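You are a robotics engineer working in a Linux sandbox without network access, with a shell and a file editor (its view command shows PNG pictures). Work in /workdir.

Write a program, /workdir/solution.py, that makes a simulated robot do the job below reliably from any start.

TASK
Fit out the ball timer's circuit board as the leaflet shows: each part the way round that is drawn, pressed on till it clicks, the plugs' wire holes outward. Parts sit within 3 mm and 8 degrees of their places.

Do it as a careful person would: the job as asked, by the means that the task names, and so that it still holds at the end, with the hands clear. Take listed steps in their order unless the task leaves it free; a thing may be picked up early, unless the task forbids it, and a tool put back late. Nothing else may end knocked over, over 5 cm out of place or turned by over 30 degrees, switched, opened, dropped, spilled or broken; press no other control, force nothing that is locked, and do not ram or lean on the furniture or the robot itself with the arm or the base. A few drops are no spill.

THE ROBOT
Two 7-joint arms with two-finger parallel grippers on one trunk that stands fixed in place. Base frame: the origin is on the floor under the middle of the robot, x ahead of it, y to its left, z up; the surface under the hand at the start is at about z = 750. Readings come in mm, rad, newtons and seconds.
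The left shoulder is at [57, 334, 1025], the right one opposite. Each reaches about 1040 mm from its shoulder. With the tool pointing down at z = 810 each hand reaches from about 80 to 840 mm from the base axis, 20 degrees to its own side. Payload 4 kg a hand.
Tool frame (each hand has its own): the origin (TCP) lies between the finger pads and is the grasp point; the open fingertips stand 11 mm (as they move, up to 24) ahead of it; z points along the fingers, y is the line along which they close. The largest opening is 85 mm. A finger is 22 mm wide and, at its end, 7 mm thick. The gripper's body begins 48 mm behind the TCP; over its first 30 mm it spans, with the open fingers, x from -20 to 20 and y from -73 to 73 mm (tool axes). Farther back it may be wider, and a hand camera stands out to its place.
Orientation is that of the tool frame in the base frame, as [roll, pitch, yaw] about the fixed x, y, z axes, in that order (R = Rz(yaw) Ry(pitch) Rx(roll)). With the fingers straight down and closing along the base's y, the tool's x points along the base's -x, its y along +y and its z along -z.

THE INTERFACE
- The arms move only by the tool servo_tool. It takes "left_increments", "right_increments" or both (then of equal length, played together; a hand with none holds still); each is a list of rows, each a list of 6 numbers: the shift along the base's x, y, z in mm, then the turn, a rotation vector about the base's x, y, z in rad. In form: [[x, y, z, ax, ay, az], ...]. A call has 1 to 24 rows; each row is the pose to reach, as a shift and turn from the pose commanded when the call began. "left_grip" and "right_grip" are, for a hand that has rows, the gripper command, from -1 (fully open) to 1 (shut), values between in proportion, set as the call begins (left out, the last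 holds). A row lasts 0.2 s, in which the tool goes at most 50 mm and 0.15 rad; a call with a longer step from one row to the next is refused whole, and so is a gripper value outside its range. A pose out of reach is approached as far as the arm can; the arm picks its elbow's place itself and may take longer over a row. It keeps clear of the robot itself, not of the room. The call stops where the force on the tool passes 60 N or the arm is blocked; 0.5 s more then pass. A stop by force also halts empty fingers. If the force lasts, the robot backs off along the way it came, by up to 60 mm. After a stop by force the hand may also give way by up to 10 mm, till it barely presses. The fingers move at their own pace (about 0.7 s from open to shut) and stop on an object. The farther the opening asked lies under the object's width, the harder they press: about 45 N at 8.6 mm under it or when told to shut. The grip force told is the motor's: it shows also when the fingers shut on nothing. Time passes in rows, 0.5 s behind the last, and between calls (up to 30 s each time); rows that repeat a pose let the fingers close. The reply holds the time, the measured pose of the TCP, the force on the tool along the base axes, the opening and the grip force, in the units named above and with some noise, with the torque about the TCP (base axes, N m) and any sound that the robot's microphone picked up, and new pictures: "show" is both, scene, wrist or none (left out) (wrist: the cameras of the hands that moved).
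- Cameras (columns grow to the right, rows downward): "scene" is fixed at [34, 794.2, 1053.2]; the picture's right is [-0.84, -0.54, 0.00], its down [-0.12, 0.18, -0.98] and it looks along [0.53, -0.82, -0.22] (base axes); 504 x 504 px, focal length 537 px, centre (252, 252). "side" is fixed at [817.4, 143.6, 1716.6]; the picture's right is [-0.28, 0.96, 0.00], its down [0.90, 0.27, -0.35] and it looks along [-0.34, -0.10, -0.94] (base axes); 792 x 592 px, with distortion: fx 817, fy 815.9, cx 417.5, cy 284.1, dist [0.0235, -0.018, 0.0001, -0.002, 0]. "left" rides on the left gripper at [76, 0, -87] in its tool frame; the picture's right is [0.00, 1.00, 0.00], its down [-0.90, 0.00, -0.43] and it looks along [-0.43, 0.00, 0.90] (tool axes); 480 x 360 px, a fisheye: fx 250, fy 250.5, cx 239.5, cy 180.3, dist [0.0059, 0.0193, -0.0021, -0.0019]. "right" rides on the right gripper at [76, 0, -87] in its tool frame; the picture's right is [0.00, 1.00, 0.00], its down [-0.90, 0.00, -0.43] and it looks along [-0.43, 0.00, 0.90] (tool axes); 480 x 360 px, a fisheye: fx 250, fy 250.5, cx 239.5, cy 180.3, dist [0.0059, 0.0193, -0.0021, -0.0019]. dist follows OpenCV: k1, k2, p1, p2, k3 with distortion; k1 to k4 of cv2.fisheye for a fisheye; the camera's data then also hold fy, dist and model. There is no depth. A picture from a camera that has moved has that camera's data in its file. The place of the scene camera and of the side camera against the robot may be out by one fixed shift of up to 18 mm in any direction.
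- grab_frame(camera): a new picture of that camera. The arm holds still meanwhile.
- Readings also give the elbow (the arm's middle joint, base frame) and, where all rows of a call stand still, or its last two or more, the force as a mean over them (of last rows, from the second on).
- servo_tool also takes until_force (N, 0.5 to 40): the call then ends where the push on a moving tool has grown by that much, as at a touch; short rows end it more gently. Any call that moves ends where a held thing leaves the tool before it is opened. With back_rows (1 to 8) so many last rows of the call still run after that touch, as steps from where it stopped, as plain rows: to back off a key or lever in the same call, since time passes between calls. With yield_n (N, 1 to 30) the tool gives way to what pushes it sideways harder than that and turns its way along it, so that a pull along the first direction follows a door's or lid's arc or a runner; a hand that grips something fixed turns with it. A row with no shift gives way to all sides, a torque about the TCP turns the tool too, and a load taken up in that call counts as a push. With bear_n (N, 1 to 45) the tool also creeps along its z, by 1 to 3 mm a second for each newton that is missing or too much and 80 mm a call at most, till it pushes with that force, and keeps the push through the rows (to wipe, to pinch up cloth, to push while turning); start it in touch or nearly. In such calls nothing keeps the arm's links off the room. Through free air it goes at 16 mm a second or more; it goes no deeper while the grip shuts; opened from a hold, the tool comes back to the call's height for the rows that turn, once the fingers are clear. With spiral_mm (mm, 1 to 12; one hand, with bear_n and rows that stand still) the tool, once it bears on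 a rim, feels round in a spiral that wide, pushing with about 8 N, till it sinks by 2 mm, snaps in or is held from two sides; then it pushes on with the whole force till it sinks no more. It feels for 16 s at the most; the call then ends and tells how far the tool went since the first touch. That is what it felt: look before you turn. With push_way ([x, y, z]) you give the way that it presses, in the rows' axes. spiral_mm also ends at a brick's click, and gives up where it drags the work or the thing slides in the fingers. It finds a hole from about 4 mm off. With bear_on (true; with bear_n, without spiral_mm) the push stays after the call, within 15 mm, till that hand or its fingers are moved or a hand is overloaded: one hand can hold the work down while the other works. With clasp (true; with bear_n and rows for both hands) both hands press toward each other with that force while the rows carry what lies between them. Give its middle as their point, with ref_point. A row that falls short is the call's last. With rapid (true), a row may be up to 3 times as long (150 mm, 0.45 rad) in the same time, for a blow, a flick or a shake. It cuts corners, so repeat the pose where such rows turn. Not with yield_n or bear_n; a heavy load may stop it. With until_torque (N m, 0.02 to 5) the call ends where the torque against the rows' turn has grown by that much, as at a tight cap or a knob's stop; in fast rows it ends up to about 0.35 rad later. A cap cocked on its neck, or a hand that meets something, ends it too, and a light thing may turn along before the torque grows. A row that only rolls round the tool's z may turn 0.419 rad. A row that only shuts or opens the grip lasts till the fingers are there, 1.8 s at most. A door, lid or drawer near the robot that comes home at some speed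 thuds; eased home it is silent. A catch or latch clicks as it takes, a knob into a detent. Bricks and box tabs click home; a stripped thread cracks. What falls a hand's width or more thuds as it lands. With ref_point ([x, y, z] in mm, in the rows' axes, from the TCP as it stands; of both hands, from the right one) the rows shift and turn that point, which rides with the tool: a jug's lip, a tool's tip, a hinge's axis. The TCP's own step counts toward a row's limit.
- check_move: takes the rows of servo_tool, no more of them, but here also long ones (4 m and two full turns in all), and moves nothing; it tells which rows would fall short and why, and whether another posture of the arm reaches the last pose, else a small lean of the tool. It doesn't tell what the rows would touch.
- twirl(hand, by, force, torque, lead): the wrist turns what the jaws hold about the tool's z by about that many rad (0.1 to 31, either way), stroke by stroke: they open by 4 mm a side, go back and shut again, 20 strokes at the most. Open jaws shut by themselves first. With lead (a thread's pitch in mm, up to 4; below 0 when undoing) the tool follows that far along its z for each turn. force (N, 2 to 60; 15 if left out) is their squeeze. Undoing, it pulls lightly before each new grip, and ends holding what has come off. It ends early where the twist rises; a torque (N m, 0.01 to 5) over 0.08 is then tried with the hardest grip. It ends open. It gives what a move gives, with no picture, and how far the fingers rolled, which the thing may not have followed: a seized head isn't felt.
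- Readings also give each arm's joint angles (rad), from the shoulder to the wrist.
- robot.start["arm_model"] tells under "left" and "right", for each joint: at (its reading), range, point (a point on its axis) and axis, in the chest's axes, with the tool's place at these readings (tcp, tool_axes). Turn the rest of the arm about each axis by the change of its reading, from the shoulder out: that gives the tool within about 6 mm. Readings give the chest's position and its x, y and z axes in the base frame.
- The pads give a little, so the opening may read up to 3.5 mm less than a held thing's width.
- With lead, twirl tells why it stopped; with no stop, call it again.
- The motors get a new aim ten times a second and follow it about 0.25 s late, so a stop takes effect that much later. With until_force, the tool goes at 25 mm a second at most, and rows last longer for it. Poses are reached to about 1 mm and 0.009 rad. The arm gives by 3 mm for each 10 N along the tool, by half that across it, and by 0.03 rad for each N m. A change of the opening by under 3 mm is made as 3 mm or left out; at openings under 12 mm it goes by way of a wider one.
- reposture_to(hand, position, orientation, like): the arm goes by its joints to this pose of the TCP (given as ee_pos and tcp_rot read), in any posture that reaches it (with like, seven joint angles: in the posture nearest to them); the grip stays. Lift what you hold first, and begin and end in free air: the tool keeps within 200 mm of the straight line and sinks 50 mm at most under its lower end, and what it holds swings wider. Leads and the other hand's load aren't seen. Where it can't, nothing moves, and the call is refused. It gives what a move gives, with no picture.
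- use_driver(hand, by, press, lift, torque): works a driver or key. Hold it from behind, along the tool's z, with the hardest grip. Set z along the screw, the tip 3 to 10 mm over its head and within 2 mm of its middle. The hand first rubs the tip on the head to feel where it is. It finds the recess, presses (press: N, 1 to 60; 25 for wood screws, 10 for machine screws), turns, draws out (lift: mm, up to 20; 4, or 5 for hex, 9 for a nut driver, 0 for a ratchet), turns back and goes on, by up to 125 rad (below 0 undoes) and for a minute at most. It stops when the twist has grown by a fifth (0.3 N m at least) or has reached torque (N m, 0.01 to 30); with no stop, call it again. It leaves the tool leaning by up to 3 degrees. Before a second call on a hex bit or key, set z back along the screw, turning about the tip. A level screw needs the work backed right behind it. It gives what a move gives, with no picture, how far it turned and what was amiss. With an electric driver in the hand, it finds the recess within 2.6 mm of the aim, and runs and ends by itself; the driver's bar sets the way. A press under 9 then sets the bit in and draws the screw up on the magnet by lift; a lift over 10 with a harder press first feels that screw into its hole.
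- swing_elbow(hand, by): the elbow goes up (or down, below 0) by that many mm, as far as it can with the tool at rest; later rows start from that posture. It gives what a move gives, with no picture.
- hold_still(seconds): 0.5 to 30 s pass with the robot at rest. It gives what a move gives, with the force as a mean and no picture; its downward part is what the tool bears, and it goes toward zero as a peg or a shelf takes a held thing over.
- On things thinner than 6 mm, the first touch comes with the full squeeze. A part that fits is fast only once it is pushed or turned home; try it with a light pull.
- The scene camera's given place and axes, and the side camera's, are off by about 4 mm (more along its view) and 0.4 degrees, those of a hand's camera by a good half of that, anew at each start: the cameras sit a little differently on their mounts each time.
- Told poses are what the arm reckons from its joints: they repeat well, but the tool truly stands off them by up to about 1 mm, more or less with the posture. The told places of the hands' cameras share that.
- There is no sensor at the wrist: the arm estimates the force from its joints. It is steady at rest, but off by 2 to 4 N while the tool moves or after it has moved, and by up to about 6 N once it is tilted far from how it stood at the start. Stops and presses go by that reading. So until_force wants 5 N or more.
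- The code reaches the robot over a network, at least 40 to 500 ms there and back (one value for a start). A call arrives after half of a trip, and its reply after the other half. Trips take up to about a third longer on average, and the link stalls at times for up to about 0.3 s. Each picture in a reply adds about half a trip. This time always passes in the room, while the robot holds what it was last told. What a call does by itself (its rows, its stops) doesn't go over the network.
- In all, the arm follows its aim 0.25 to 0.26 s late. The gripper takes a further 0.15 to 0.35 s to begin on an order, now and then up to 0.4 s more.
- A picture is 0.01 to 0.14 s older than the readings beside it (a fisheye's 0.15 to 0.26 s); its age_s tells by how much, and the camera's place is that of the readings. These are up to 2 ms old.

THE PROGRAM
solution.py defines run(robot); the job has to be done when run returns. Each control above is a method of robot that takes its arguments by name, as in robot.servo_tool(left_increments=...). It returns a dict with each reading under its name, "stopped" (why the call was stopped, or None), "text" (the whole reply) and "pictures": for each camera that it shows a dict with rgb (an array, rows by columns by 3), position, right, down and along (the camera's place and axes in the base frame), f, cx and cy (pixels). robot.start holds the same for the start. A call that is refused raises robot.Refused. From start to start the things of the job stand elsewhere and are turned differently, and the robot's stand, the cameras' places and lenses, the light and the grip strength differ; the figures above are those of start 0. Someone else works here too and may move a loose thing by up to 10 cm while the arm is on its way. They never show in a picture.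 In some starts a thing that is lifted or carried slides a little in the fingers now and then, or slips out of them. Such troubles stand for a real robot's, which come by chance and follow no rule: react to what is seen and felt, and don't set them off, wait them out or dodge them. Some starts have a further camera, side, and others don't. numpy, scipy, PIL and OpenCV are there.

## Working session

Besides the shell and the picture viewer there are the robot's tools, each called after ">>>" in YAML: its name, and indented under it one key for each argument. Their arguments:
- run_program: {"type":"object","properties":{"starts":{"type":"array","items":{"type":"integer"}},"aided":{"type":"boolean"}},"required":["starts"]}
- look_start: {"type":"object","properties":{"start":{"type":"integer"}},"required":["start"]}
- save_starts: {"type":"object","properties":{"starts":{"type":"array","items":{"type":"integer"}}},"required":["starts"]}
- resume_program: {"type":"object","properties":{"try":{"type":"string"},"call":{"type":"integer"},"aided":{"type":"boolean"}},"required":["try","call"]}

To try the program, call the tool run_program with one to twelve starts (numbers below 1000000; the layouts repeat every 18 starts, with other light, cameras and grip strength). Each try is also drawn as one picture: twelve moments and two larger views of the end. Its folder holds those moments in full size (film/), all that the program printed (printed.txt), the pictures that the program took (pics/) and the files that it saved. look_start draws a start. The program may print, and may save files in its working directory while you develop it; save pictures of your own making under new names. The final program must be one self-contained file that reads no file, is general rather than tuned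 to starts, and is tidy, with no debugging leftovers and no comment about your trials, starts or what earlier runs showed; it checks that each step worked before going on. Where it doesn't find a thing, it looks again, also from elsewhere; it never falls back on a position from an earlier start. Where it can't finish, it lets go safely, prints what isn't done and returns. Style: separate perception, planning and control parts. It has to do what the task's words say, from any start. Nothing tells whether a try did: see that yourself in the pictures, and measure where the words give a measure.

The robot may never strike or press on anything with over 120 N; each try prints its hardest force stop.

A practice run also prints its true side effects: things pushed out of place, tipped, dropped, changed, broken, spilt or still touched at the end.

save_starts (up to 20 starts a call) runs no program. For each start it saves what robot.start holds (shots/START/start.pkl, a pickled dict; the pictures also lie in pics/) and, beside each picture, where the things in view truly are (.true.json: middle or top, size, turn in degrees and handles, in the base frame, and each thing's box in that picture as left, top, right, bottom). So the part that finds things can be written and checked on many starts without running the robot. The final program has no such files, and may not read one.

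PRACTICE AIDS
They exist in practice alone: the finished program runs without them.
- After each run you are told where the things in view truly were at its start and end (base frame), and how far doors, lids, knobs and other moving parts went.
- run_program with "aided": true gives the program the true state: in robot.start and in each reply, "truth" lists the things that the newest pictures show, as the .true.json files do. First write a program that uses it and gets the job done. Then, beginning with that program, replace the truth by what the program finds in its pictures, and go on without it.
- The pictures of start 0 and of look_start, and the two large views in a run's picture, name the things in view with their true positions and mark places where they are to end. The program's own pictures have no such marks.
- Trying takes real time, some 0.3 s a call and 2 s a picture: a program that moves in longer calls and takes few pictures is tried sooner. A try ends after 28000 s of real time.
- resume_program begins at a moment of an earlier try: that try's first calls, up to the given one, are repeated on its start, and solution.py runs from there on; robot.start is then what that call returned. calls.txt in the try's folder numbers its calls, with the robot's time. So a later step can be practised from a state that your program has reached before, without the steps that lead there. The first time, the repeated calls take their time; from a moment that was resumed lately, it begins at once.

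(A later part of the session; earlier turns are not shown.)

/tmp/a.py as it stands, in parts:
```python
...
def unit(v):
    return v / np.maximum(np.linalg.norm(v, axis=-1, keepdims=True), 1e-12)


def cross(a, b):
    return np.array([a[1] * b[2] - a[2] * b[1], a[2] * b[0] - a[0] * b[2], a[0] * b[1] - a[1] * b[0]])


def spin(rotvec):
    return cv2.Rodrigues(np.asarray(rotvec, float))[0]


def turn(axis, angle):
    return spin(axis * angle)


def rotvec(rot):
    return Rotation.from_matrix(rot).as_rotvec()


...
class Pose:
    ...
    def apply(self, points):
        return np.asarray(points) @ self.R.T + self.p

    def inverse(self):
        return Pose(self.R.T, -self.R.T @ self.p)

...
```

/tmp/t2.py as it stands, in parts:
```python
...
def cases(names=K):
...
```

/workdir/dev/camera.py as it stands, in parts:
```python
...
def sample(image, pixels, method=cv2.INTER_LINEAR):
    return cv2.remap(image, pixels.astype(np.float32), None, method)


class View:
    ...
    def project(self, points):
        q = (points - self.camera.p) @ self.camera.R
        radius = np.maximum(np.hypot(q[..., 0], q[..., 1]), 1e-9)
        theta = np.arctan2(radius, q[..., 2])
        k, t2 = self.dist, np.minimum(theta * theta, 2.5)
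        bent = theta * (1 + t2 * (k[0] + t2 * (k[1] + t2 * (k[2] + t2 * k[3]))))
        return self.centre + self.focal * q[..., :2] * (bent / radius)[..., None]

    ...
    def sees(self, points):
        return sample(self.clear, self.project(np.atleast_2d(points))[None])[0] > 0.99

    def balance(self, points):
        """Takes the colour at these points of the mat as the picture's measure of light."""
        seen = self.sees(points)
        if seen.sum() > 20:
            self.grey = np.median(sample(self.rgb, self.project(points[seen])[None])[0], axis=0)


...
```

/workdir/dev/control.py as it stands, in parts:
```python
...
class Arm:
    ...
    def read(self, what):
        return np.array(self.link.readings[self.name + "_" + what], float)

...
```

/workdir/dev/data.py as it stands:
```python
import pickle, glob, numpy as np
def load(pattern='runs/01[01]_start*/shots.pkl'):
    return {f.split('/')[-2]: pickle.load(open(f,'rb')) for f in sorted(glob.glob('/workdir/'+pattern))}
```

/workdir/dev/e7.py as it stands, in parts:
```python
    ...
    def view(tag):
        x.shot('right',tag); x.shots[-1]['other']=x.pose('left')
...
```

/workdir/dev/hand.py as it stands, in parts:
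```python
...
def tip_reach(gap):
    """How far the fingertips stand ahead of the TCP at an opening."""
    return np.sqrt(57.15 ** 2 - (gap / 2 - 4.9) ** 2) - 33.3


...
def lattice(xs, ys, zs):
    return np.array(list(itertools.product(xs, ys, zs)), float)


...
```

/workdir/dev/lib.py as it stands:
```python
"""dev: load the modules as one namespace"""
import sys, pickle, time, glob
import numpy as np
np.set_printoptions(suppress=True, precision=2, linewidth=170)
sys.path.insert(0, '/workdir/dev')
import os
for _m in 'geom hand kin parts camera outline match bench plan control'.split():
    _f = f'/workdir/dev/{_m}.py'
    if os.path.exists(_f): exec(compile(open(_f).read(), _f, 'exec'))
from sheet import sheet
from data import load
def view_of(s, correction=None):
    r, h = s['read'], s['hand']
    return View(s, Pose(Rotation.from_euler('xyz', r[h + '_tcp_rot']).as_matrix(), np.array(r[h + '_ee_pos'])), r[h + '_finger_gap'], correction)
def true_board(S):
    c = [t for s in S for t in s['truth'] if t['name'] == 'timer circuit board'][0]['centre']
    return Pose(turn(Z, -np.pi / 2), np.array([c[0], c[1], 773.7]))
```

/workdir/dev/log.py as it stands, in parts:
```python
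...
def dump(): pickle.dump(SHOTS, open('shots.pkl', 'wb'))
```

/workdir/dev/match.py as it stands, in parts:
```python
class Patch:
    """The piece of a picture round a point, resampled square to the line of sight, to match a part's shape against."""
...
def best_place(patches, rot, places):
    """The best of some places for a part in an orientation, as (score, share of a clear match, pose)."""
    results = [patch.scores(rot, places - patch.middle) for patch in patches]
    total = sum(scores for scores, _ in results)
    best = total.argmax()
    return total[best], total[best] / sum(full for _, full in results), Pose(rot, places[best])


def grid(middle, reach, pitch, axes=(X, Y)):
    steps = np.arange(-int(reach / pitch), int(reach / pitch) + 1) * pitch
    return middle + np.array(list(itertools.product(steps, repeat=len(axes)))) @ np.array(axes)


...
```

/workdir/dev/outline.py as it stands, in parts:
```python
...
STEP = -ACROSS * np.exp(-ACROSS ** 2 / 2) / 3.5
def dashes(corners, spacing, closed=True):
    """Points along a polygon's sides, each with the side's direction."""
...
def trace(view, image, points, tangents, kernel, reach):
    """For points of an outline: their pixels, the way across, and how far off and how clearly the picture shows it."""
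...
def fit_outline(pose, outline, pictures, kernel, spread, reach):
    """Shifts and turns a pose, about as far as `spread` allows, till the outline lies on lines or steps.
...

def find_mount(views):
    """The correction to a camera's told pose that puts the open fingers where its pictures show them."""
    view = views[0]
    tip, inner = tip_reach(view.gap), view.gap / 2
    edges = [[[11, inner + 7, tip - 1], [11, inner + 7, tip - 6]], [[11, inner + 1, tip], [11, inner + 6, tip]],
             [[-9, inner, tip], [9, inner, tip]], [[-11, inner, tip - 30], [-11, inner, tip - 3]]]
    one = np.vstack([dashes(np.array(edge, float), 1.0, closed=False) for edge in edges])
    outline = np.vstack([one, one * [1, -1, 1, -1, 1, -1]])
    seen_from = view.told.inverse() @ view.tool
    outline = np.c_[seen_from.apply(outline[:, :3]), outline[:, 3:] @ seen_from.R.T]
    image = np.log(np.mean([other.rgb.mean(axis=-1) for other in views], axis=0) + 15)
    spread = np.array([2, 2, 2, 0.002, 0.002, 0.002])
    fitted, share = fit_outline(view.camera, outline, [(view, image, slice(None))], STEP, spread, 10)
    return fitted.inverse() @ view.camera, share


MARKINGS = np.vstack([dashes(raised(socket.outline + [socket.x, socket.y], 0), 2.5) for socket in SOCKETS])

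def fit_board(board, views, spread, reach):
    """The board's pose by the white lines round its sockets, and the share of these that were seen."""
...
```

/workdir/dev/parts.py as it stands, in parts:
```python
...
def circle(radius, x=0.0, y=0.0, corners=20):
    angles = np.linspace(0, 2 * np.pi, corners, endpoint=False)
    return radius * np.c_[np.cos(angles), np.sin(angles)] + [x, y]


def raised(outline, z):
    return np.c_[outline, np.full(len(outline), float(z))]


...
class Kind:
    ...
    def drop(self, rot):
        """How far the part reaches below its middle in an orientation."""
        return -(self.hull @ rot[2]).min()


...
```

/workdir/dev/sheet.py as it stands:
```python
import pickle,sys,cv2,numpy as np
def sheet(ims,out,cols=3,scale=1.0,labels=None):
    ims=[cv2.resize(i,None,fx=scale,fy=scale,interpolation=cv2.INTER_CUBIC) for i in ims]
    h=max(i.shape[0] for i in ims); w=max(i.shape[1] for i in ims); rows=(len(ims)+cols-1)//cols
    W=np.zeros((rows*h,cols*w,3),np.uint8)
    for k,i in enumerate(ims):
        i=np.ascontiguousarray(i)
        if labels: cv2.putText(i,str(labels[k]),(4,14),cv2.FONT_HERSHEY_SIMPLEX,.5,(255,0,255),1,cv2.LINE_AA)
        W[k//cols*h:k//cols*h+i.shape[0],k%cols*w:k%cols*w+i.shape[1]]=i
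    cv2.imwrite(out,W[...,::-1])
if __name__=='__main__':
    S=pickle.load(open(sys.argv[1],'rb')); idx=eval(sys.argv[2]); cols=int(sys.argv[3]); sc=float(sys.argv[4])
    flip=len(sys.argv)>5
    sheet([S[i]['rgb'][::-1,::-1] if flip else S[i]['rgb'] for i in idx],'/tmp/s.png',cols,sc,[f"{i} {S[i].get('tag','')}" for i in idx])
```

View /tmp/s.png

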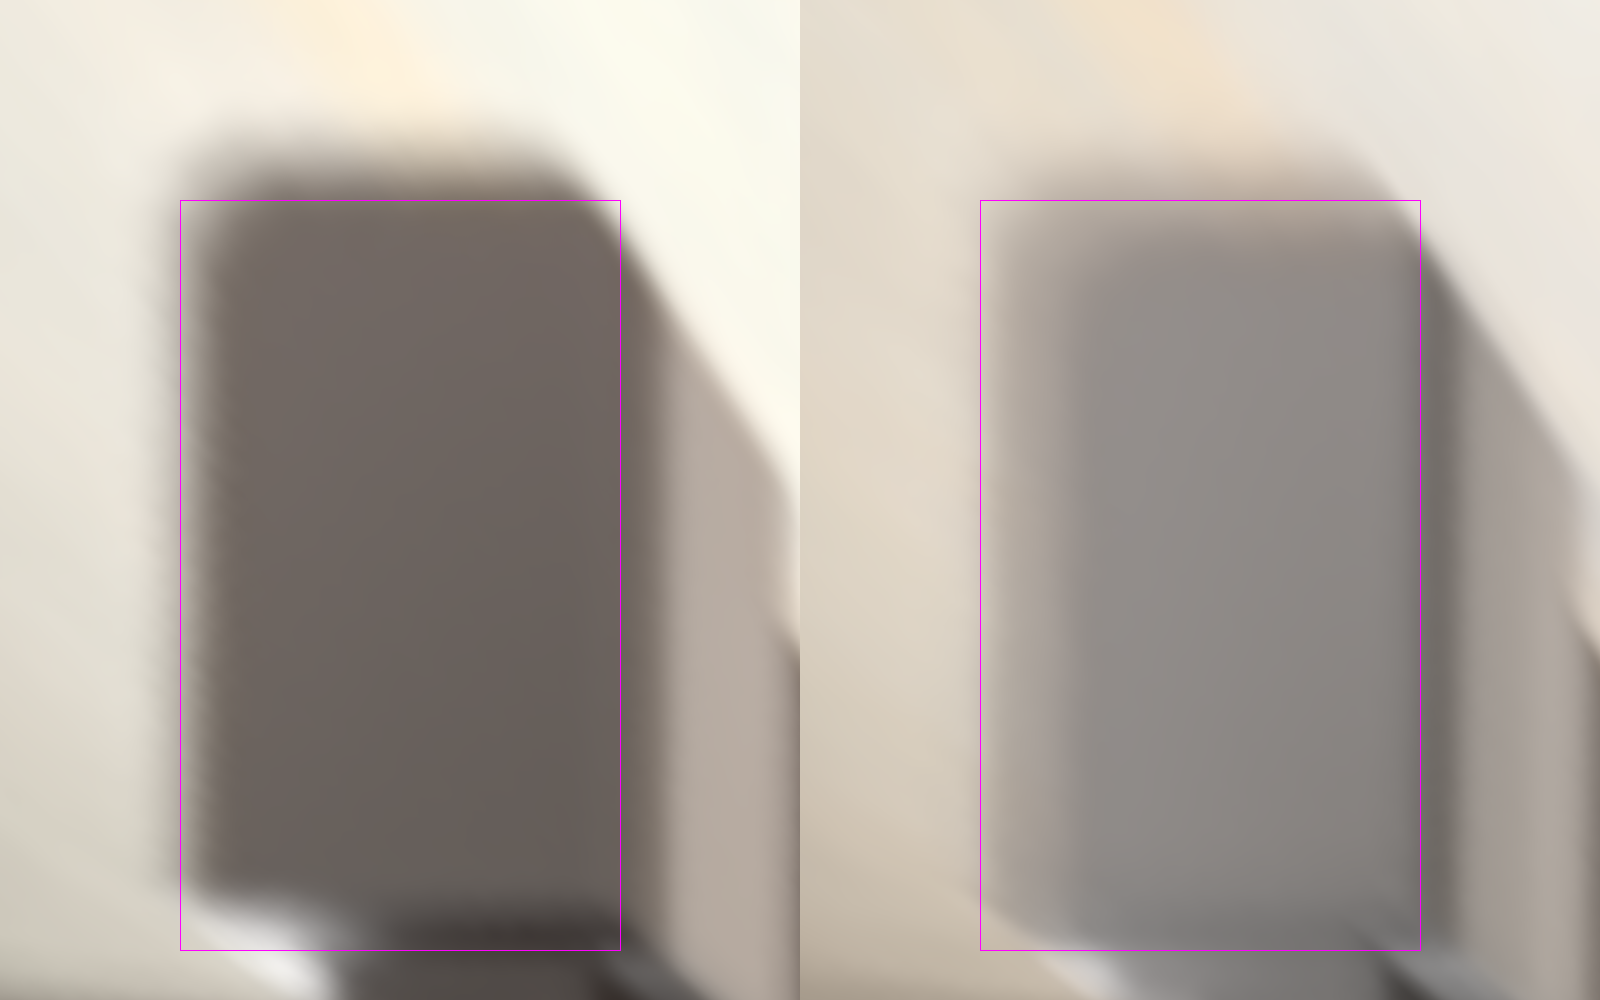

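```bash
cd /workdir; python3 - <<'E'
import re
s=open('dev/outline.py').read()
a=s.index("    edges = [[[11, inner"); b=s.index("    one = np.vstack")
s=s[:a]+"    edges = PAD_EDGES + [0, view.gap / 2, tip_reach(view.gap)]\n"+s[b:]
s=s.replace("    tip, inner = tip_reach(view.gap), view.gap / 2\n","")
s=s.replace("dashes(np.array(edge, float), 1.0, closed=False)","dashes(edge, spacing, closed=False)").replace("for edge in edges])","for edge, spacing in zip(edges, (0.7, 0.4, 1, 1.5))])")
s=s.replace("def find_mount(views):","""PAD_EDGES = np.array([[[11, 7, -4], [11, 7, -8]], [[9.5, 1.5, -1], [9.5, 6, -1]],
                      [[-6, 0, 0], [6, 0, 0]], [[-11, 0, -30], [-11, 0, -5]]])


def find_mount(views):""")
s=s.replace("image = np.log(np.mean([other.rgb.mean(axis=-1) for other in views], axis=0) + 15)","image = np.mean([other.rgb.mean(axis=-1) for other in views], axis=0) / 100")
s=s.replace("spread = np.array([2, 2, 2, 0.002, 0.002, 0.002])","spread = np.array([2, 2, 3, 0.001, 0.001, 0.001])")
open('dev/outline.py','w').write(s)
E
cat > /tmp/t4.py <<'E'
exec(open('/workdir/dev/lib.py').read())
from scipy.optimize import least_squares
D=load(); T=pickle.load(open('/tmp/tcal.pkl','rb'))
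VV={k:[view_of(s) for s in D[k[0]] if s['hand']==k[1]] for k in T}
way=np.array([[0,1,0],[.83,0,.55],[0,0,1],[-1,0,0]])
for it in range(4):
    rows=[]
    for k,x in T.items():
        v=VV[k][0]; v.camera=v.told@Pose(spin(x[3:]),x[:3]); im=np.mean([w.rgb.mean(-1) for w in VV[k]],0)/100; row=[]
        for sg in (1,-1):
            for e,w in zip(PAD_EDGES+[0,v.gap/2,tip_reach(v.gap)],way):
                o=dashes(e,.5,False)*[1,sg,1,sg,1,sg]; P=v.tool.apply(o[:,:3])
                at,ac,off,st=trace(v,im,P,o[:,3:]@v.tool.R.T,STEP,4)
                gain=((v.project(P+.1*v.tool.R@(w*[1,sg,1]))-at)*ac).sum(1)*10
                row.append(np.median(off/gain))
        rows.append(row); v.camera=v.told
    rows=np.array(rows); m=np.median(rows,0); print(m,rows.std(0))
    PAD_EDGES=PAD_EDGES+((m[:4]+m[4:])/2)[:,None,None]*way[:,None]
print(PAD_EDGES.round(2).tolist())
d=[];CAL={}
for k,x in T.items():
    C,sh=find_mount(VV[k]); d.append(C.p-x[:3]); print(k,C.p,d[-1],round(sh,2),[(find_mount(VV[k][i:i+3])[0].p-C.p).round(1).tolist() for i in (3,6)])
print(np.mean(d,0),np.std(d,0))
E
python3 /tmp/t4.py
```

```text
[-0.58  0.99  1.93 -0.29 -0.3   0.86  1.28 -0.5 ] [1.04 0.82 1.22 1.17 1.28 0.74 2.01 2.95]
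[-0.07  0.12  0.33  0.   -0.29 -0.12 -0.16  0.  ] [1.03 0.62 1.28 1.18 1.73 0.74 2.06 2.33]
[ 0.15  0.12  0.33  0.   -0.14 -0.12 -0.32  0.  ] [1.04 0.62 1.28 1.18 1.75 0.74 2.06 2.33]
[ 0.15  0.12  0.33  0.   -0.14 -0.12 -0.32  0.  ] [1.04 0.62 1.28 1.18 1.75 0.74 2.06 2.33]
[[[11.0, 6.38, -4.0], [11.0, 6.38, -8.0]], [[10.27, 1.5, -0.49], [10.27, 6.0, -0.49]], [[-6.0, 0.0, 1.7], [6.0, 0.0, 1.7]], [[-10.61, 0.0, -30.0], [-10.61, 0.0, -5.0]]]
('010_start19', 'right') [-5.64 -0.73 -1.98] [-2.49 -1.39 -6.2 ] 0.57 [[0.2, 0.0, 1.0], [-0.4, -0.2, 0.2]]
('010_start26', 'right') [-1.24 -0.77 -2.03] [-2.37 -1.55 -4.83] 0.57 [[0.3, 0.0, 0.4], [2.3, 1.7, 5.4]]
('010_start26', 'left') [-0.12  1.05  2.68] [1.58 0.32 1.34] 1.0 [[-0.4, -1.1, -0.2], [-0.2, -0.5, -0.2]]
('011_start20', 'right') [-0.85  4.86 -0.74] [-0.25  0.23  0.55] 1.0 [[-0.1, 0.7, -0.1], [-0.4, -0.3, 0.3]]
('011_start20', 'left') [2.73 0.56 3.33] [-0.02  0.02  0.53] 1.0 [[-0.8, -0.4, 0.2], [-0.1, -0.8, -0.6]]
('011_start21', 'right') [ 2.25  0.63 -1.32] [-0.47 -0.22 -0.42] 1.0 [[0.1, 0.1, -0.6], [0.1, 0.2, 0.1]]
('011_start21', 'left') [1.8  1.61 1.07] [0.88 0.38 0.97] 1.0 [[-0.1, -0.4, 0.0], [-0.1, -0.2, 0.1]]
('011_start23', 'right') [2.75 0.02 1.87] [ 0.52 -0.8  -0.3 ] 0.93 [[0.2, 0.1, -0.1], [-0.5, -0.1, 0.9]]
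('011_start23', 'left') [2.   1.56 3.03] [0.11 0.12 0.02] 1.0 [[-0.5, -0.4, 0.1], [-0.1, -0.4, -0.3]]
('011_start24', 'right') [ 1.26 -0.81  1.01] [ 0.6  -1.03  0.51] 0.67 [[-0.8, -0.5, -0.6], [-1.9, -0.4, 0.0]]
('011_start24', 'left') [ 1.93  2.24 -0.66] [ 0.05  0.03 -0.57] 1.0 [[-0.5, -0.5, -0.0], [-0.3, -0.4, 0.5]]
('011_start25', 'right') [ 0.72 -2.16  3.58] [0.76 0.16 0.67] 0.97 [[-1.7, -0.7, -4.8], [-2.1, -0.4, -0.5]]
('011_start25', 'left') [-2.67  0.18 -2.2 ] [-1.67 -1.26 -5.2 ] 0.58 [[-0.4, 0.1, -0.6], [3.5, -0.4, 0.1]]
('011_start30', 'right') [-0.53  0.3  -1.75] [-0.87  1.26 -1.  ] 0.97 [[0.4, -0.9, 0.4], [0.1, -1.4, 0.2]]
('011_start30', 'left') [ 1.11 -1.04  1.3 ] [ 0.23  0.37 -0.05] 1.0 [[0.3, -0.5, -0.3], [-0.2, -0.1, 0.1]]
('011_start32', 'right') [-1.34  0.99  2.69] [-0.15 -0.16  0.03] 0.82 [[-1.0, -0.4, -3.6], [-1.4, -1.3, -5.6]]
('011_start32', 'left') [ 0.16 -0.09  1.11] [1.06 0.97 1.68] 1.0 [[0.3, -0.3, -0.5], [0.2, -0.7, -0.7]]
('011_start33', 'right') [-2.5  -0.56 -1.38] [-2.97 -1.16 -7.14] 0.64 [[-0.1, -0.2, 0.3], [3.9, -0.2, 1.1]]
('011_start33', 'left') [-0.46 -1.87 -1.51] [-0.76  0.12 -5.31] 0.57 [[-0.7, -0.7, -0.3], [3.9, -0.6, 0.0]]
[-0.33 -0.19 -1.3 ] [1.23 0.77 2.75]
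```

```bash
cd /workdir; python3 - <<'E'
s=open('dev/outline.py').read()
a=s.index("PAD_EDGES = "); b=s.index("MARKINGS = ")
s=s[:a]+'''PAD_EDGES = [([11, 6.4, -4], [11, 6.4, -8], 0.7), ([10.3, 1.5, -0.5], [10.3, 6, -0.5], 0.4),
             ([-6, 0, 1.7], [6, 0, 1.7], 1.0), ([-10.6, 0, -30], [-10.6, 0, -5], 1.5)]


def find_mount(view):
    """The correction to a camera's told pose that puts the open fingers where they show against the mat."""
    tip = np.array([0, view.gap / 2, tip_reach(view.gap)])
    one = np.vstack([dashes(tip + [a, b], spacing, closed=False) for a, b, spacing in PAD_EDGES])
    outline = np.vstack([one, one * [1, -1, 1, -1, 1, -1]])
    tool = view.told.inverse() @ view.tool
    outline = np.c_[tool.apply(outline[:, :3]), outline[:, 3:] @ tool.R.T]
    pictures = [(view, view.rgb.mean(axis=-1) / 100, slice(None))]
    spread = np.array([3, 3, 4, 0.001, 0.001, 0.001])
    fits = [fit_outline(view.told @ Pose(np.eye(3), Z * depth), outline, pictures, STEP, spread, 12)
            for depth in range(-6, 7, 2)]
    fitted, share = max(fits, key=lambda fit: fit[1])
    return fitted.inverse() @ view.told, share


'''+s[b:]
open('dev/outline.py','w').write(s)
E
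cat > /tmp/t4.py <<'E'
exec(open('/workdir/dev/lib.py').read())
D=load(); T=pickle.load(open('/tmp/tcal.pkl','rb'))
d=[];CAL={}
for r,S in D.items():
  B=true_board(S)
  for h in ('right','left'):
    k=r,h; V=[view_of(s) for s in S if s['hand']==h]
    def onmat(v):
        P=v.tool.apply(lattice((-12,12),(-52,-38,38,52),(-20,0,14))); ray=P-v.camera.p; G=B.inverse().apply(P+ray*((757-P[:,2])/ray[:,2])[:,None])
        return np.mean((G[:,1]>-185)&(G[:,1]<75)&((abs(G[:,0])>115)|(G[:,1]<-75)))
    V.sort(key=lambda v:-onmat(v)); F=[find_mount(v) for v in V[:4]]; C=F[0][0]; CAL[k]=C
    x=T.get(k,np.full(6,np.nan)); d.append(C.p-x[:3]); print(k,C.p,d[-1],[(round(onmat(v),1),round(f[1],2),(f[0].p-C.p).round(1).tolist()) for v,f in zip(V,F)].__repr__().replace('np.float64',''))
print(np.nanmean(d,0),np.nanstd(d,0))
pickle.dump({k:(c.R,c.p) for k,c in CAL.items()},open('/tmp/cal.pkl','wb'))
E
python3 /tmp/t4.py
```

```text
('010_start19', 'right') [-3.73  0.31  4.26] [-0.58 -0.35  0.04] [((1.0), (0.99), [0.0, 0.0, 0.0]), ((0.8), (0.85), [0.0, 0.3, -0.0]), ((0.7), (0.82), [-0.3, -0.0, 0.1]), ((0.7), (1.0), [-0.0, -0.0, -0.0])]
('010_start19', 'left') [0.19 0.61 1.1 ] [nan nan nan] [((0.9), (1.0), [0.0, 0.0, 0.0]), ((0.7), (0.99), [-0.1, -0.2, -0.2]), ((0.7), (0.86), [0.1, -1.0, 0.2]), ((0.7), (0.92), [0.4, -1.0, -0.3])]
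('010_start26', 'right') [1.31 0.28 2.97] [ 0.18 -0.49  0.17] [((0.9), (0.95), [0.0, 0.0, 0.0]), ((0.9), (0.98), [0.0, -0.2, 0.7]), ((0.8), (0.95), [-0.2, 0.1, 1.2]), ((0.7), (0.75), [0.5, 0.0, 0.3])]
('010_start26', 'left') [-0.38  1.03  2.67] [1.32 0.3  1.33] [((1.0), (1.0), [0.0, 0.0, 0.0]), ((1.0), (1.0), [-0.0, -0.1, -0.0]), ((1.0), (0.8), [0.0, -0.6, -0.2]), ((1.0), (0.98), [-0.4, -0.3, 0.1])]
('011_start20', 'right') [-1.03  5.62 -0.91] [-0.43  0.99  0.38] [((1.0), (0.8), [0.0, 0.0, 0.0]), ((0.6), (0.85), [0.5, -0.6, -0.6]), ((0.6), (0.95), [0.3, -1.3, -0.1]), ((0.5), (0.98), [0.1, -0.8, -0.6])]
('011_start20', 'left') [1.96 0.12 3.59] [-0.79 -0.42  0.79] [((1.0), (1.0), [0.0, 0.0, 0.0]), ((1.0), (1.0), [0.6, 0.2, -0.6]), ((1.0), (0.76), [0.2, 0.2, -0.2]), ((0.8), (0.9), [1.0, 0.3, -0.2])]
('011_start21', 'right') [ 2.13  1.28 -0.89] [-0.59  0.43  0.01] [((1.0), (1.0), [0.0, 0.0, 0.0]), ((1.0), (0.84), [0.2, -0.5, -0.2]), ((1.0), (1.0), [0.4, -0.3, -0.3]), ((0.9), (1.0), [0.5, -0.3, -0.3])]
('011_start21', 'left') [1.27 1.51 1.11] [0.35 0.27 1.01] [((1.0), (1.0), [0.0, 0.0, 0.0]), ((0.9), (0.95), [0.3, -0.1, 0.0]), ((0.8), (0.82), [0.2, -0.2, 0.1]), ((0.7), (0.97), [0.1, 0.3, -0.1])]
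('011_start23', 'right') [2.91 0.14 1.81] [ 0.68 -0.68 -0.36] [((1.0), (1.0), [0.0, 0.0, 0.0]), ((1.0), (0.92), [-0.6, 0.1, 0.3]), ((1.0), (0.99), [-0.7, -0.0, 0.5]), ((1.0), (1.0), [-0.6, -0.0, 0.8])]
('011_start23', 'left') [1.52 1.24 3.04] [-0.37 -0.2   0.03] [((0.7), (0.97), [0.0, 0.0, 0.0]), ((0.6), (0.92), [0.4, -0.0, 0.1]), ((0.6), (1.0), [0.2, -0.3, 0.2]), ((0.5), (0.93), [-0.1, -0.0, -0.1])]
('011_start24', 'right') [-0.65 -0.77  1.01] [-1.31 -1.    0.51] [((1.0), (0.66), [0.0, 0.0, 0.0]), ((1.0), (0.67), [-0.4, 0.2, -0.7]), ((0.9), (0.86), [0.9, 0.1, -0.7]), ((0.8), (0.97), [1.9, 0.1, -0.1])]
('011_start24', 'left') [ 1.26  1.8  -0.43] [-0.61 -0.4  -0.34] [((0.7), (1.0), [0.0, 0.0, 0.0]), ((0.7), (1.0), [1.6, 1.0, 0.0]), ((0.6), (0.84), [0.3, 0.1, -0.1]), ((0.5), (1.0), [0.3, 0.0, -0.4])]
('011_start25', 'right') [-1.54 -2.93  3.11] [-1.5 -0.6  0.2] [((1.0), (0.65), [0.0, 0.0, 0.0]), ((0.9), (1.0), [2.2, 0.1, 0.1]), ((0.8), (0.92), [2.2, 0.9, 0.4]), ((0.8), (0.65), [0.1, 0.3, -0.0])]
('011_start25', 'left') [-0.83  0.51  4.15] [ 0.16 -0.93  1.15] [((1.0), (0.7), [0.0, 0.0, 0.0]), ((1.0), (1.0), [-0.3, 0.8, 0.0]), ((0.9), (0.99), [-0.4, 0.3, -0.0]), ((0.9), (0.94), [-0.4, 0.2, 0.0])]
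('011_start30', 'right') [-0.39 -1.17 -1.63] [-0.73 -0.21 -0.88] [((1.0), (0.66), [0.0, 0.0, 0.0]), ((1.0), (0.93), [0.0, 1.1, 0.4]), ((1.0), (0.94), [0.2, 1.0, 0.1]), ((0.7), (0.91), [-0.1, 0.7, 0.1])]
('011_start30', 'left') [ 0.57 -1.21  1.64] [-0.3  0.2  0.3] [((1.0), (0.93), [0.0, 0.0, 0.0]), ((0.8), (0.91), [0.2, -0.1, -0.8]), ((0.7), (0.62), [0.8, -0.3, 0.3]), ((0.6), (0.77), [0.8, -0.3, -0.8])]
('011_start32', 'right') [-0.97  1.31  3.34] [0.22 0.17 0.68] [((1.0), (0.94), [0.0, 0.0, 0.0]), ((0.9), (0.73), [-0.2, -0.1, -0.3]), ((0.8), (0.89), [0.2, 0.6, -0.2]), ((0.8), (0.94), [0.3, -0.3, -0.4])]
('011_start32', 'left') [0.08 0.39 0.73] [0.98 1.46 1.3 ] [((1.0), (1.0), [0.0, 0.0, 0.0]), ((1.0), (0.99), [-0.1, -0.9, 0.2]), ((0.8), (1.0), [0.4, -0.7, -0.2]), ((0.8), (1.0), [0.0, 0.1, 0.5])]
('011_start33', 'right') [0.12 0.66 5.94] [-0.35  0.07  0.18] [((1.0), (0.92), [0.0, 0.0, 0.0]), ((1.0), (0.98), [-0.1, -0.4, -0.6]), ((0.8), (0.89), [0.0, -0.4, -0.2]), ((0.8), (0.88), [-0.6, -0.3, -0.3])]
('011_start33', 'left') [ 0.55 -0.52  5.15] [0.25 1.47 1.35] [((1.0), (1.0), [0.0, 0.0, 0.0]), ((1.0), (1.0), [-0.4, -0.6, -0.3]), ((0.8), (1.0), [0.4, -0.9, -0.4]), ((0.8), (0.91), [0.8, -0.9, -0.4])]
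[-0.18  0.    0.41] [0.71 0.69 0.61]
```

```bash
cd /workdir; python3 - <<'E'
s=open('/tmp/t4.py').read()
s=s.replace("C=F[0][0]; CAL[k]=C","G=[f[0].p for f in [find_mount(v) for v in V[:8]] if f[1]>.93]; C=Pose(np.eye(3),np.median(G,0)); CAL[k]=C").replace("print(k,C.p,d[-1],[","0 and print(k,C.p,d[-1],[")
open('/tmp/t4.py','w').write(s)
E
python3 /tmp/t4.py
cat > /tmp/t5.py <<'E'
exec(open('/tmp/t2.py').read().split("if __name__")[0])
out=[]
def face(views,kind,O,U,Vv,half):
    g=np.arange(-half[0],half[0],.1); h=np.arange(half[1],-half[1],-.1); P=np.array(O,float)+g[None,:,None]*U+h[:,None,None]*Vv; acc=0;n=0; N=np.cross(U,Vv)
    for v,pose in views:
        c=unit(v.camera.p-pose.p)@pose.R@N
        if c>.3: acc=acc+c*sample(v.rgb,v.project(pose.apply(P-Z*kind.size[2]/2)),cv2.INTER_CUBIC)/v.grey*130; n+=c
    im=np.clip(acc/max(n,1e-9)+0*P,0,255).astype(np.uint8)
    for x in np.arange(-30,31,5):
        cv2.line(im,(int((x+half[0])*10),0),(int((x+half[0])*10),14 if x else 30),(255,0,255)); cv2.line(im,(0,int((half[1]-x)*10)),(14 if x else 30,int((half[1]-x)*10)),(255,0,255))
    return im
A={}
for name in ['display module','controller module','relay','terminal plug','buzzer','speed knob','red lamp','green lamp']:
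    views=[];E=[]
    for r,t,kind,V,ss in cases([name]):
        lam='lamp' in name
        if t['tilt']!=(104 if lam else 0): continue
        c=np.array(t['centre']); c[2]=t['foot_top_z'][0]+kind.size[2]/2; R=turn(Z,np.radians(t['yaw']))
        if lam: c[2]=(757 if t['centre'][2]>760 else 750)+kind.drop(kind.rests[1])
        P=[Patch(v,c,kind,8) for v in V]
        if lam: R=max((best_place(P,turn(Z,y)@kind.rests[1],grid(c,3,.5)) for y in np.radians(np.arange(0,360,3))),key=lambda x:x[0])[2].R
        b=best_place(P,R,grid(c,3.5,.2,(X,Y,Z))); E.append(b[2].p-c)
        for v,p in zip(V,P): views.append((v,best_place([p],R,grid(b[2].p,1,.1,p.axes[:2]))[2]))
    print(name,np.mean(E,0),np.std(E,0)); A[name]=views,kind
f=lambda n,*a:face(*A[n],*a)
r1=[f('display module',(0,0,17),X,Y,(29,14)),f('display module',(0,0,10),X,Y,(29,14)),f('controller module',(0,0,10),X,Y,(29,14))]
r1b=[f('display module',(0,-10,8.5),X,Z,(29,14)),f('controller module',(0,0,14),X,Y,(29,14)),f('controller module',(0,-9,7),X,Z,(29,14))]
r2=[f('relay',(0,0,16),X,Y,(14.5,14)),f('terminal plug',(0,0,15),X,Y,(14.5,14)),f('terminal plug',(7.5,0,7.5),Y,Z,(14.5,14)),f('buzzer',(0,0,12),X,Y,(14.5,14)),f('speed knob',(0,0,17),X,Y,(14.5,14)),f('red lamp',(0,0,10),-Y,Z,(14.5,14))]
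W=np.vstack([np.hstack(r1),np.hstack(r1b),np.hstack(r2)]); cv2.imwrite('/tmp/s.png',W[...,::-1])
E
python3 /tmp/t5.py
```

```text
[ 0.09 -0.04  0.37] [0.56 0.51 0.6 ]Traceback (most recent call last):
  File "/tmp/t5.py", line 22, in <module>
    b=best_place(P,R,grid(c,3.5,.2,(X,Y,Z))); E.append(b[2].p-c)
  File "/workdir/dev/match.py", line 65, in best_place
    results = [patch.scores(rot, places - patch.middle) for patch in patches]
               ~~~~~~~~~~~~^^^^^^^^^^^^^^^^^^^^^^^^^^^^
  File "/workdir/dev/match.py", line 60, in scores
    return sample(fit, (self.pixels(shifts) + self.outer)[None], cv2.INTER_CUBIC)[0], full
           ~~~~~~^^^^^^^^^^^^^^^^^^^^^^^^^^^^^^^^^^^^^^^^^^^^^^^^^^^^^^^^^^^^^^^^
  File "/workdir/dev/camera.py", line 6, in sample
    return cv2.remap(image, pixels.astype(np.float32), None, method)
           ~~~~~~~~~^^^^^^^^^^^^^^^^^^^^^^^^^^^^^^^^^^^^^^^^^^^^^^^^
cv2.error: OpenCV(4.12.0) /io/opencv/modules/imgproc/src/imgwarp.cpp:1713: error: (-215:Assertion failed) dst.cols < SHRT_MAX && dst.rows < SHRT_MAX && src.cols < SHRT_MAX && src.rows < SHRT_MAX in function 'remap'
```

View /tmp/s.png

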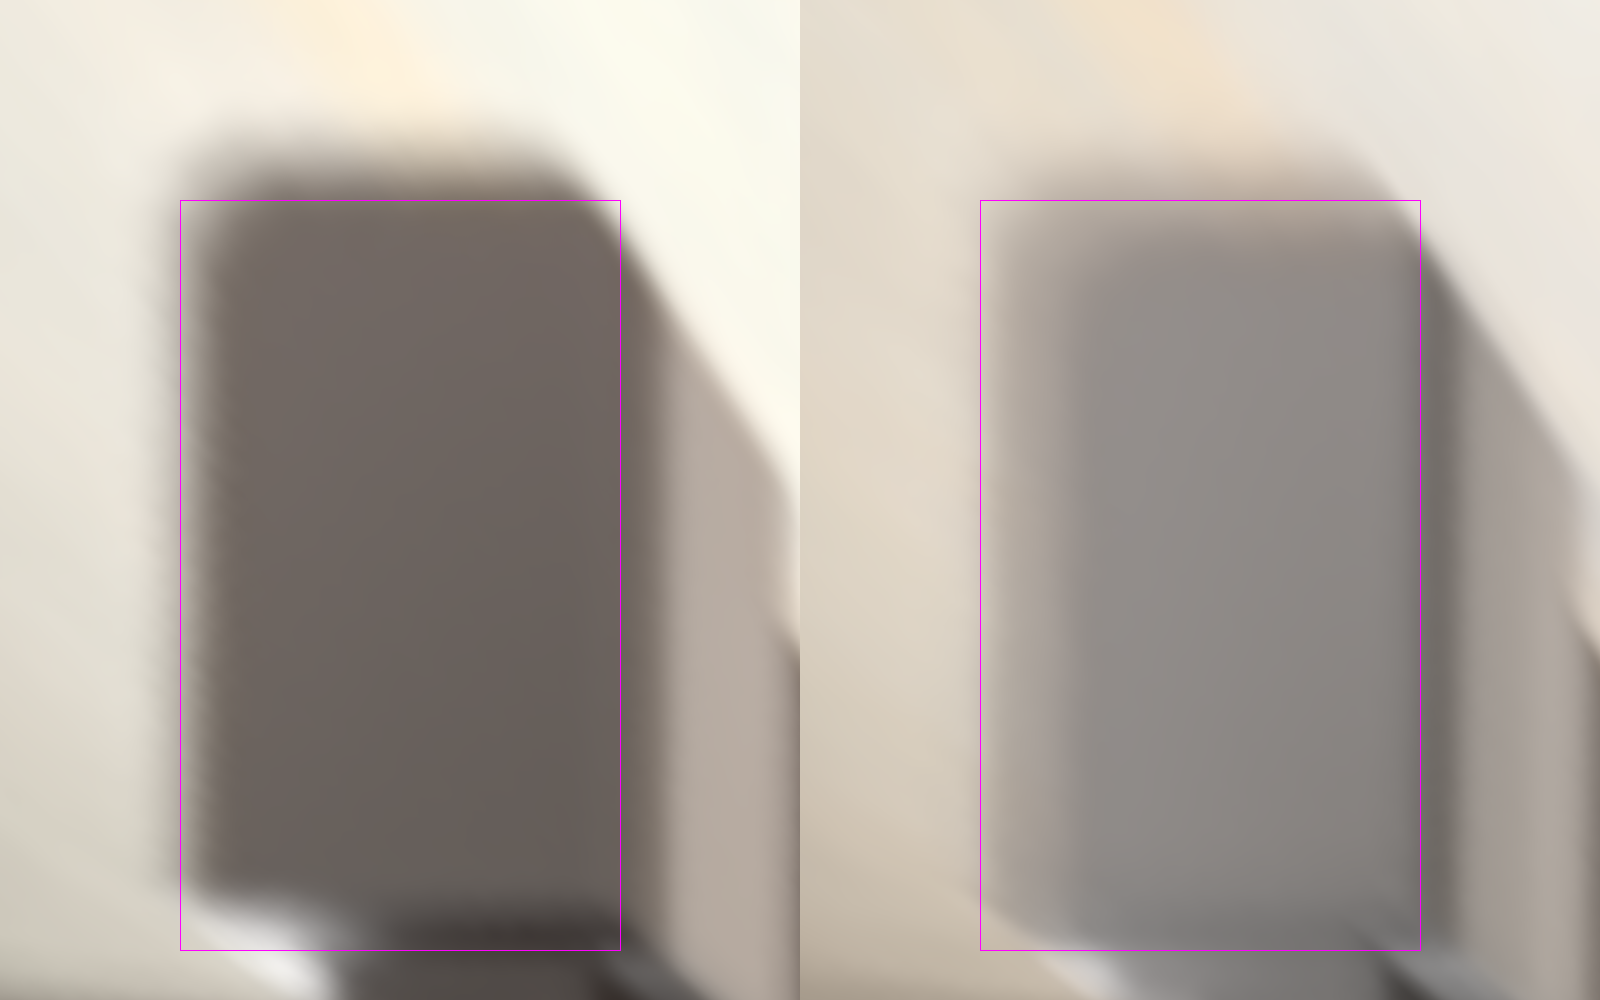

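```bash
cd /workdir; sed -i 's/grid(c,3.5,.2,/grid(c,3.5,.25,/' /tmp/t5.py; python3 /tmp/t5.py
```

```text
display module [-0.19 -0.34 -0.12] [0.37 0.87 0.93]
controller module [ 0.05  0.35 -0.3 ] [0.53 0.51 0.91]
relay [ 0.06  0.1  -0.25] [0.54 0.48 0.53]
terminal plug [ 0.07  0.33 -0.18] [0.51 0.47 0.72]
buzzer [ 0.19 -0.11 -0.25] [0.44 0.77 0.44]
speed knob [-0.57 -1.   -2.23] [0.46 0.85 1.12]
red lamp [ 0.1  -0.4  -0.85] [0.55 1.15 0.32]
green lamp [ 0.17  0.   -0.64] [0.35 1.01 0.64]
```

View /tmp/s.png

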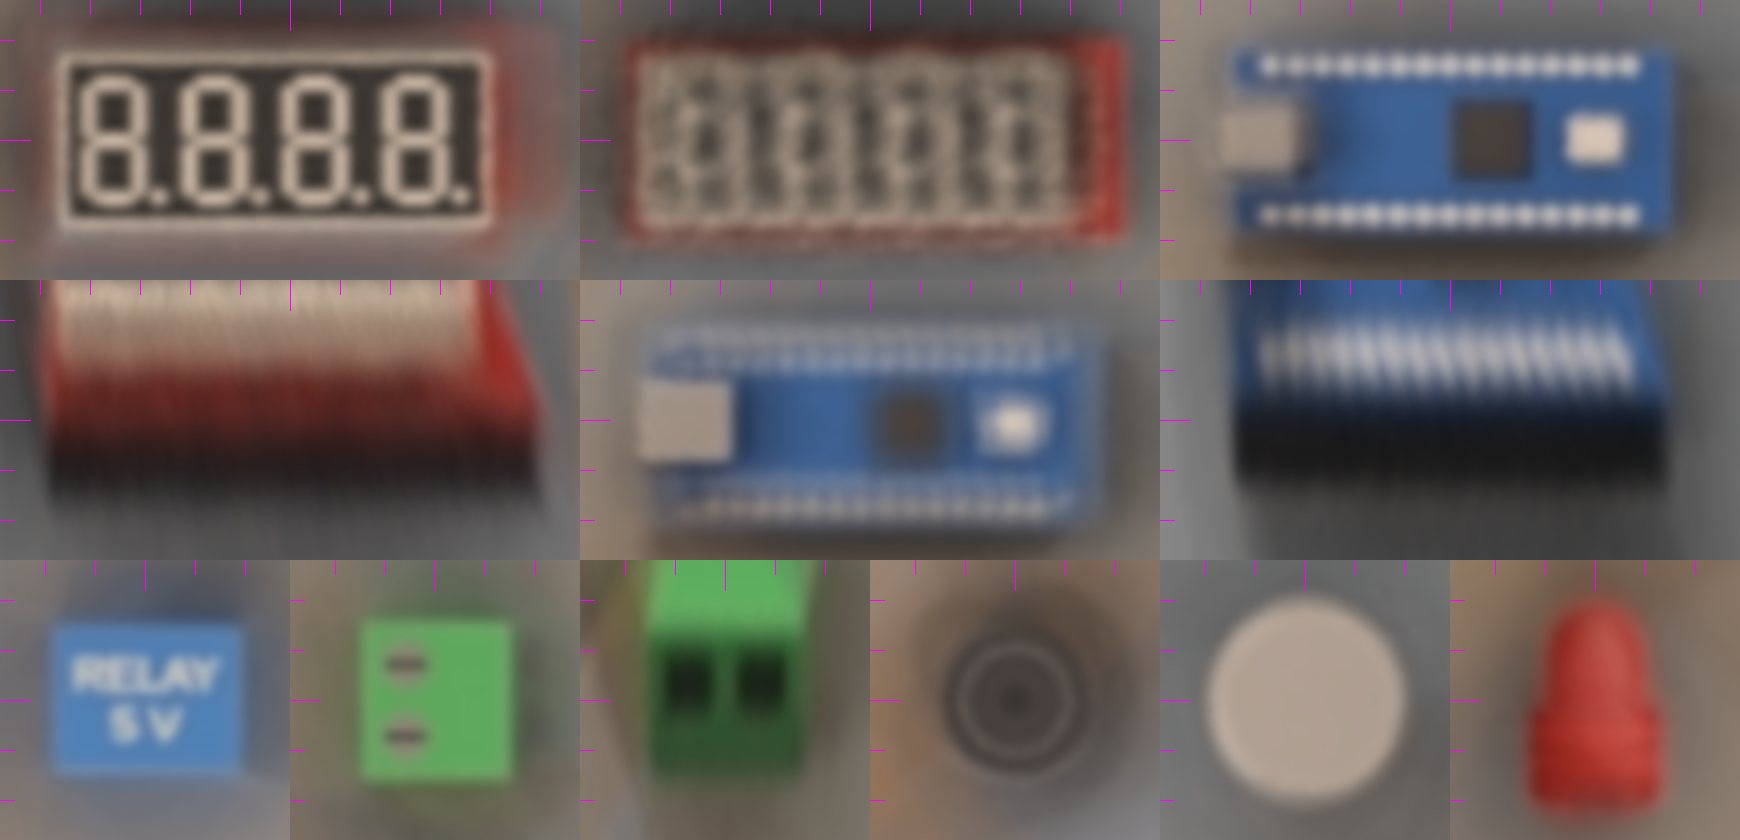

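```bash
cd /workdir; cat > /tmp/t6.py <<'E'
exec(open('/tmp/t2.py').read().split("if __name__")[0])
MP=lattice(np.linspace(-330,330,45),np.linspace(-170,70,18),[-16.7])
O=[];E=[]
for r,S in D.items():
    B=true_board(S)
    for s in S:
        v=view_of(s,CAL[r,s['hand']]); v.balance(B.apply(MP))
        if v.sees(B.apply(MARKINGS[:,:3])).mean()>.9 and np.linalg.norm((v.camera.p-B.p)[:2])<190:
            P,sh=fit_board(B,[v],np.array([4,4,4,.001,.001,.02]),8); O.append((v,P)); E.append(np.r_[(P.p-B.p)@B.R,np.degrees(rotvec(B.R.T@P.R))[2],sh,np.linalg.norm(v.camera.p-B.p)])
E=np.array(E); print(len(E),E.mean(0),E.std(0)); n=E[:,5]<260; print(n.sum(),E[n].mean(0),E[n].std(0))
g=np.arange(-104,104,.125); h=np.arange(66,-66,-.125); P=g[None,:,None]*X+h[:,None,None]*Y
acc=0;w=0
for (v,pose),e in zip(O,E):
    k=(200/e[5])**4; acc=acc+k*sample(v.rgb,v.project(pose.apply(P)),cv2.INTER_CUBIC)/v.grey*150; w+=k
im=np.clip(acc/w,0,255).astype(np.uint8)
for m in MARKINGS: cv2.circle(im,(int((m[0]+104)*8),int((66-m[1])*8)),1,(255,0,255),-1)
cv2.imwrite('/tmp/s.png',im[...,::-1])
# per socket residuals
idx=np.concatenate([[k]*len(dashes(raised(s.outline,0),2.5)) for k,s in enumerate(SOCKETS)]); out=np.cross(MARKINGS[:,3:],Z); R=[]
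for v,pose in O:
    pts=pose.apply(MARKINGS[:,:3]); at,ac,off,st=trace(v,v.rgb[...,0]/v.grey[0],pts,MARKINGS[:,3:]@pose.R.T,LINE,1)
    gain=((v.project(pts+.1*out@pose.R.T)-at)*ac).sum(1)*10; tw=(v.camera.p-pts)@pose.R
    R.append(np.where((st>.08)&v.sees(pts)&((tw*out).sum(1)>-.2*tw[:,2]),off/gain,np.nan))
R=np.nanmedian(R,0); yaw=np.radians(E[:,3].mean())
for k,s in enumerate(SOCKETS):
    m=(idx==k)&np.isfinite(R); x=np.linalg.lstsq(np.c_[out[m,:2],abs(out[m,:2])],R[m],rcond=None)[0]
    print(s.label,turn(Z,yaw)[:2,:2]@(x[:2]+[s.x,s.y])+E[:,:2].mean(0),np.ptp(s.outline,axis=0)+2*x[2:])
E
python3 /tmp/t6.py 2>&1 | grep -v Warn
```

```text
37 [ -0.32  -0.17   0.63  -0.07   0.81 291.56] [ 0.77  1.26  0.79  0.22  0.09 55.01]
9 [  0.05  -0.08   0.36   0.04   0.95 198.66] [ 0.42  0.46  0.63  0.11  0.04 13.38]
DISPLAY [-52.41  35.66] [53.54 24.04]
CONTROLLER [-52.42  -2.12] [47.69 21.54]
FEED [39.68 35.39] [22.59 19.4 ]
LIFT [39.66 -0.32] [22.55 18.74]
RED [ 1.65 35.3 ] [15.52 18.41]
GREEN [ 1.7  -0.66] [15.74 18.17]
SPEED [  1.66 -37.42] [18.72 20.71]
BUZZER [ 41.82 -37.3 ] [18.97 20.19]
YELLOW [-70.2  -37.43] [16.05 16.18]
WHITE [-36.25 -38.09] [15.47 17.38]
GATE A [77.78 28.85] [18.27 21.35]
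GATE B [ 77.74 -12.76] [18.17 20.54]
```

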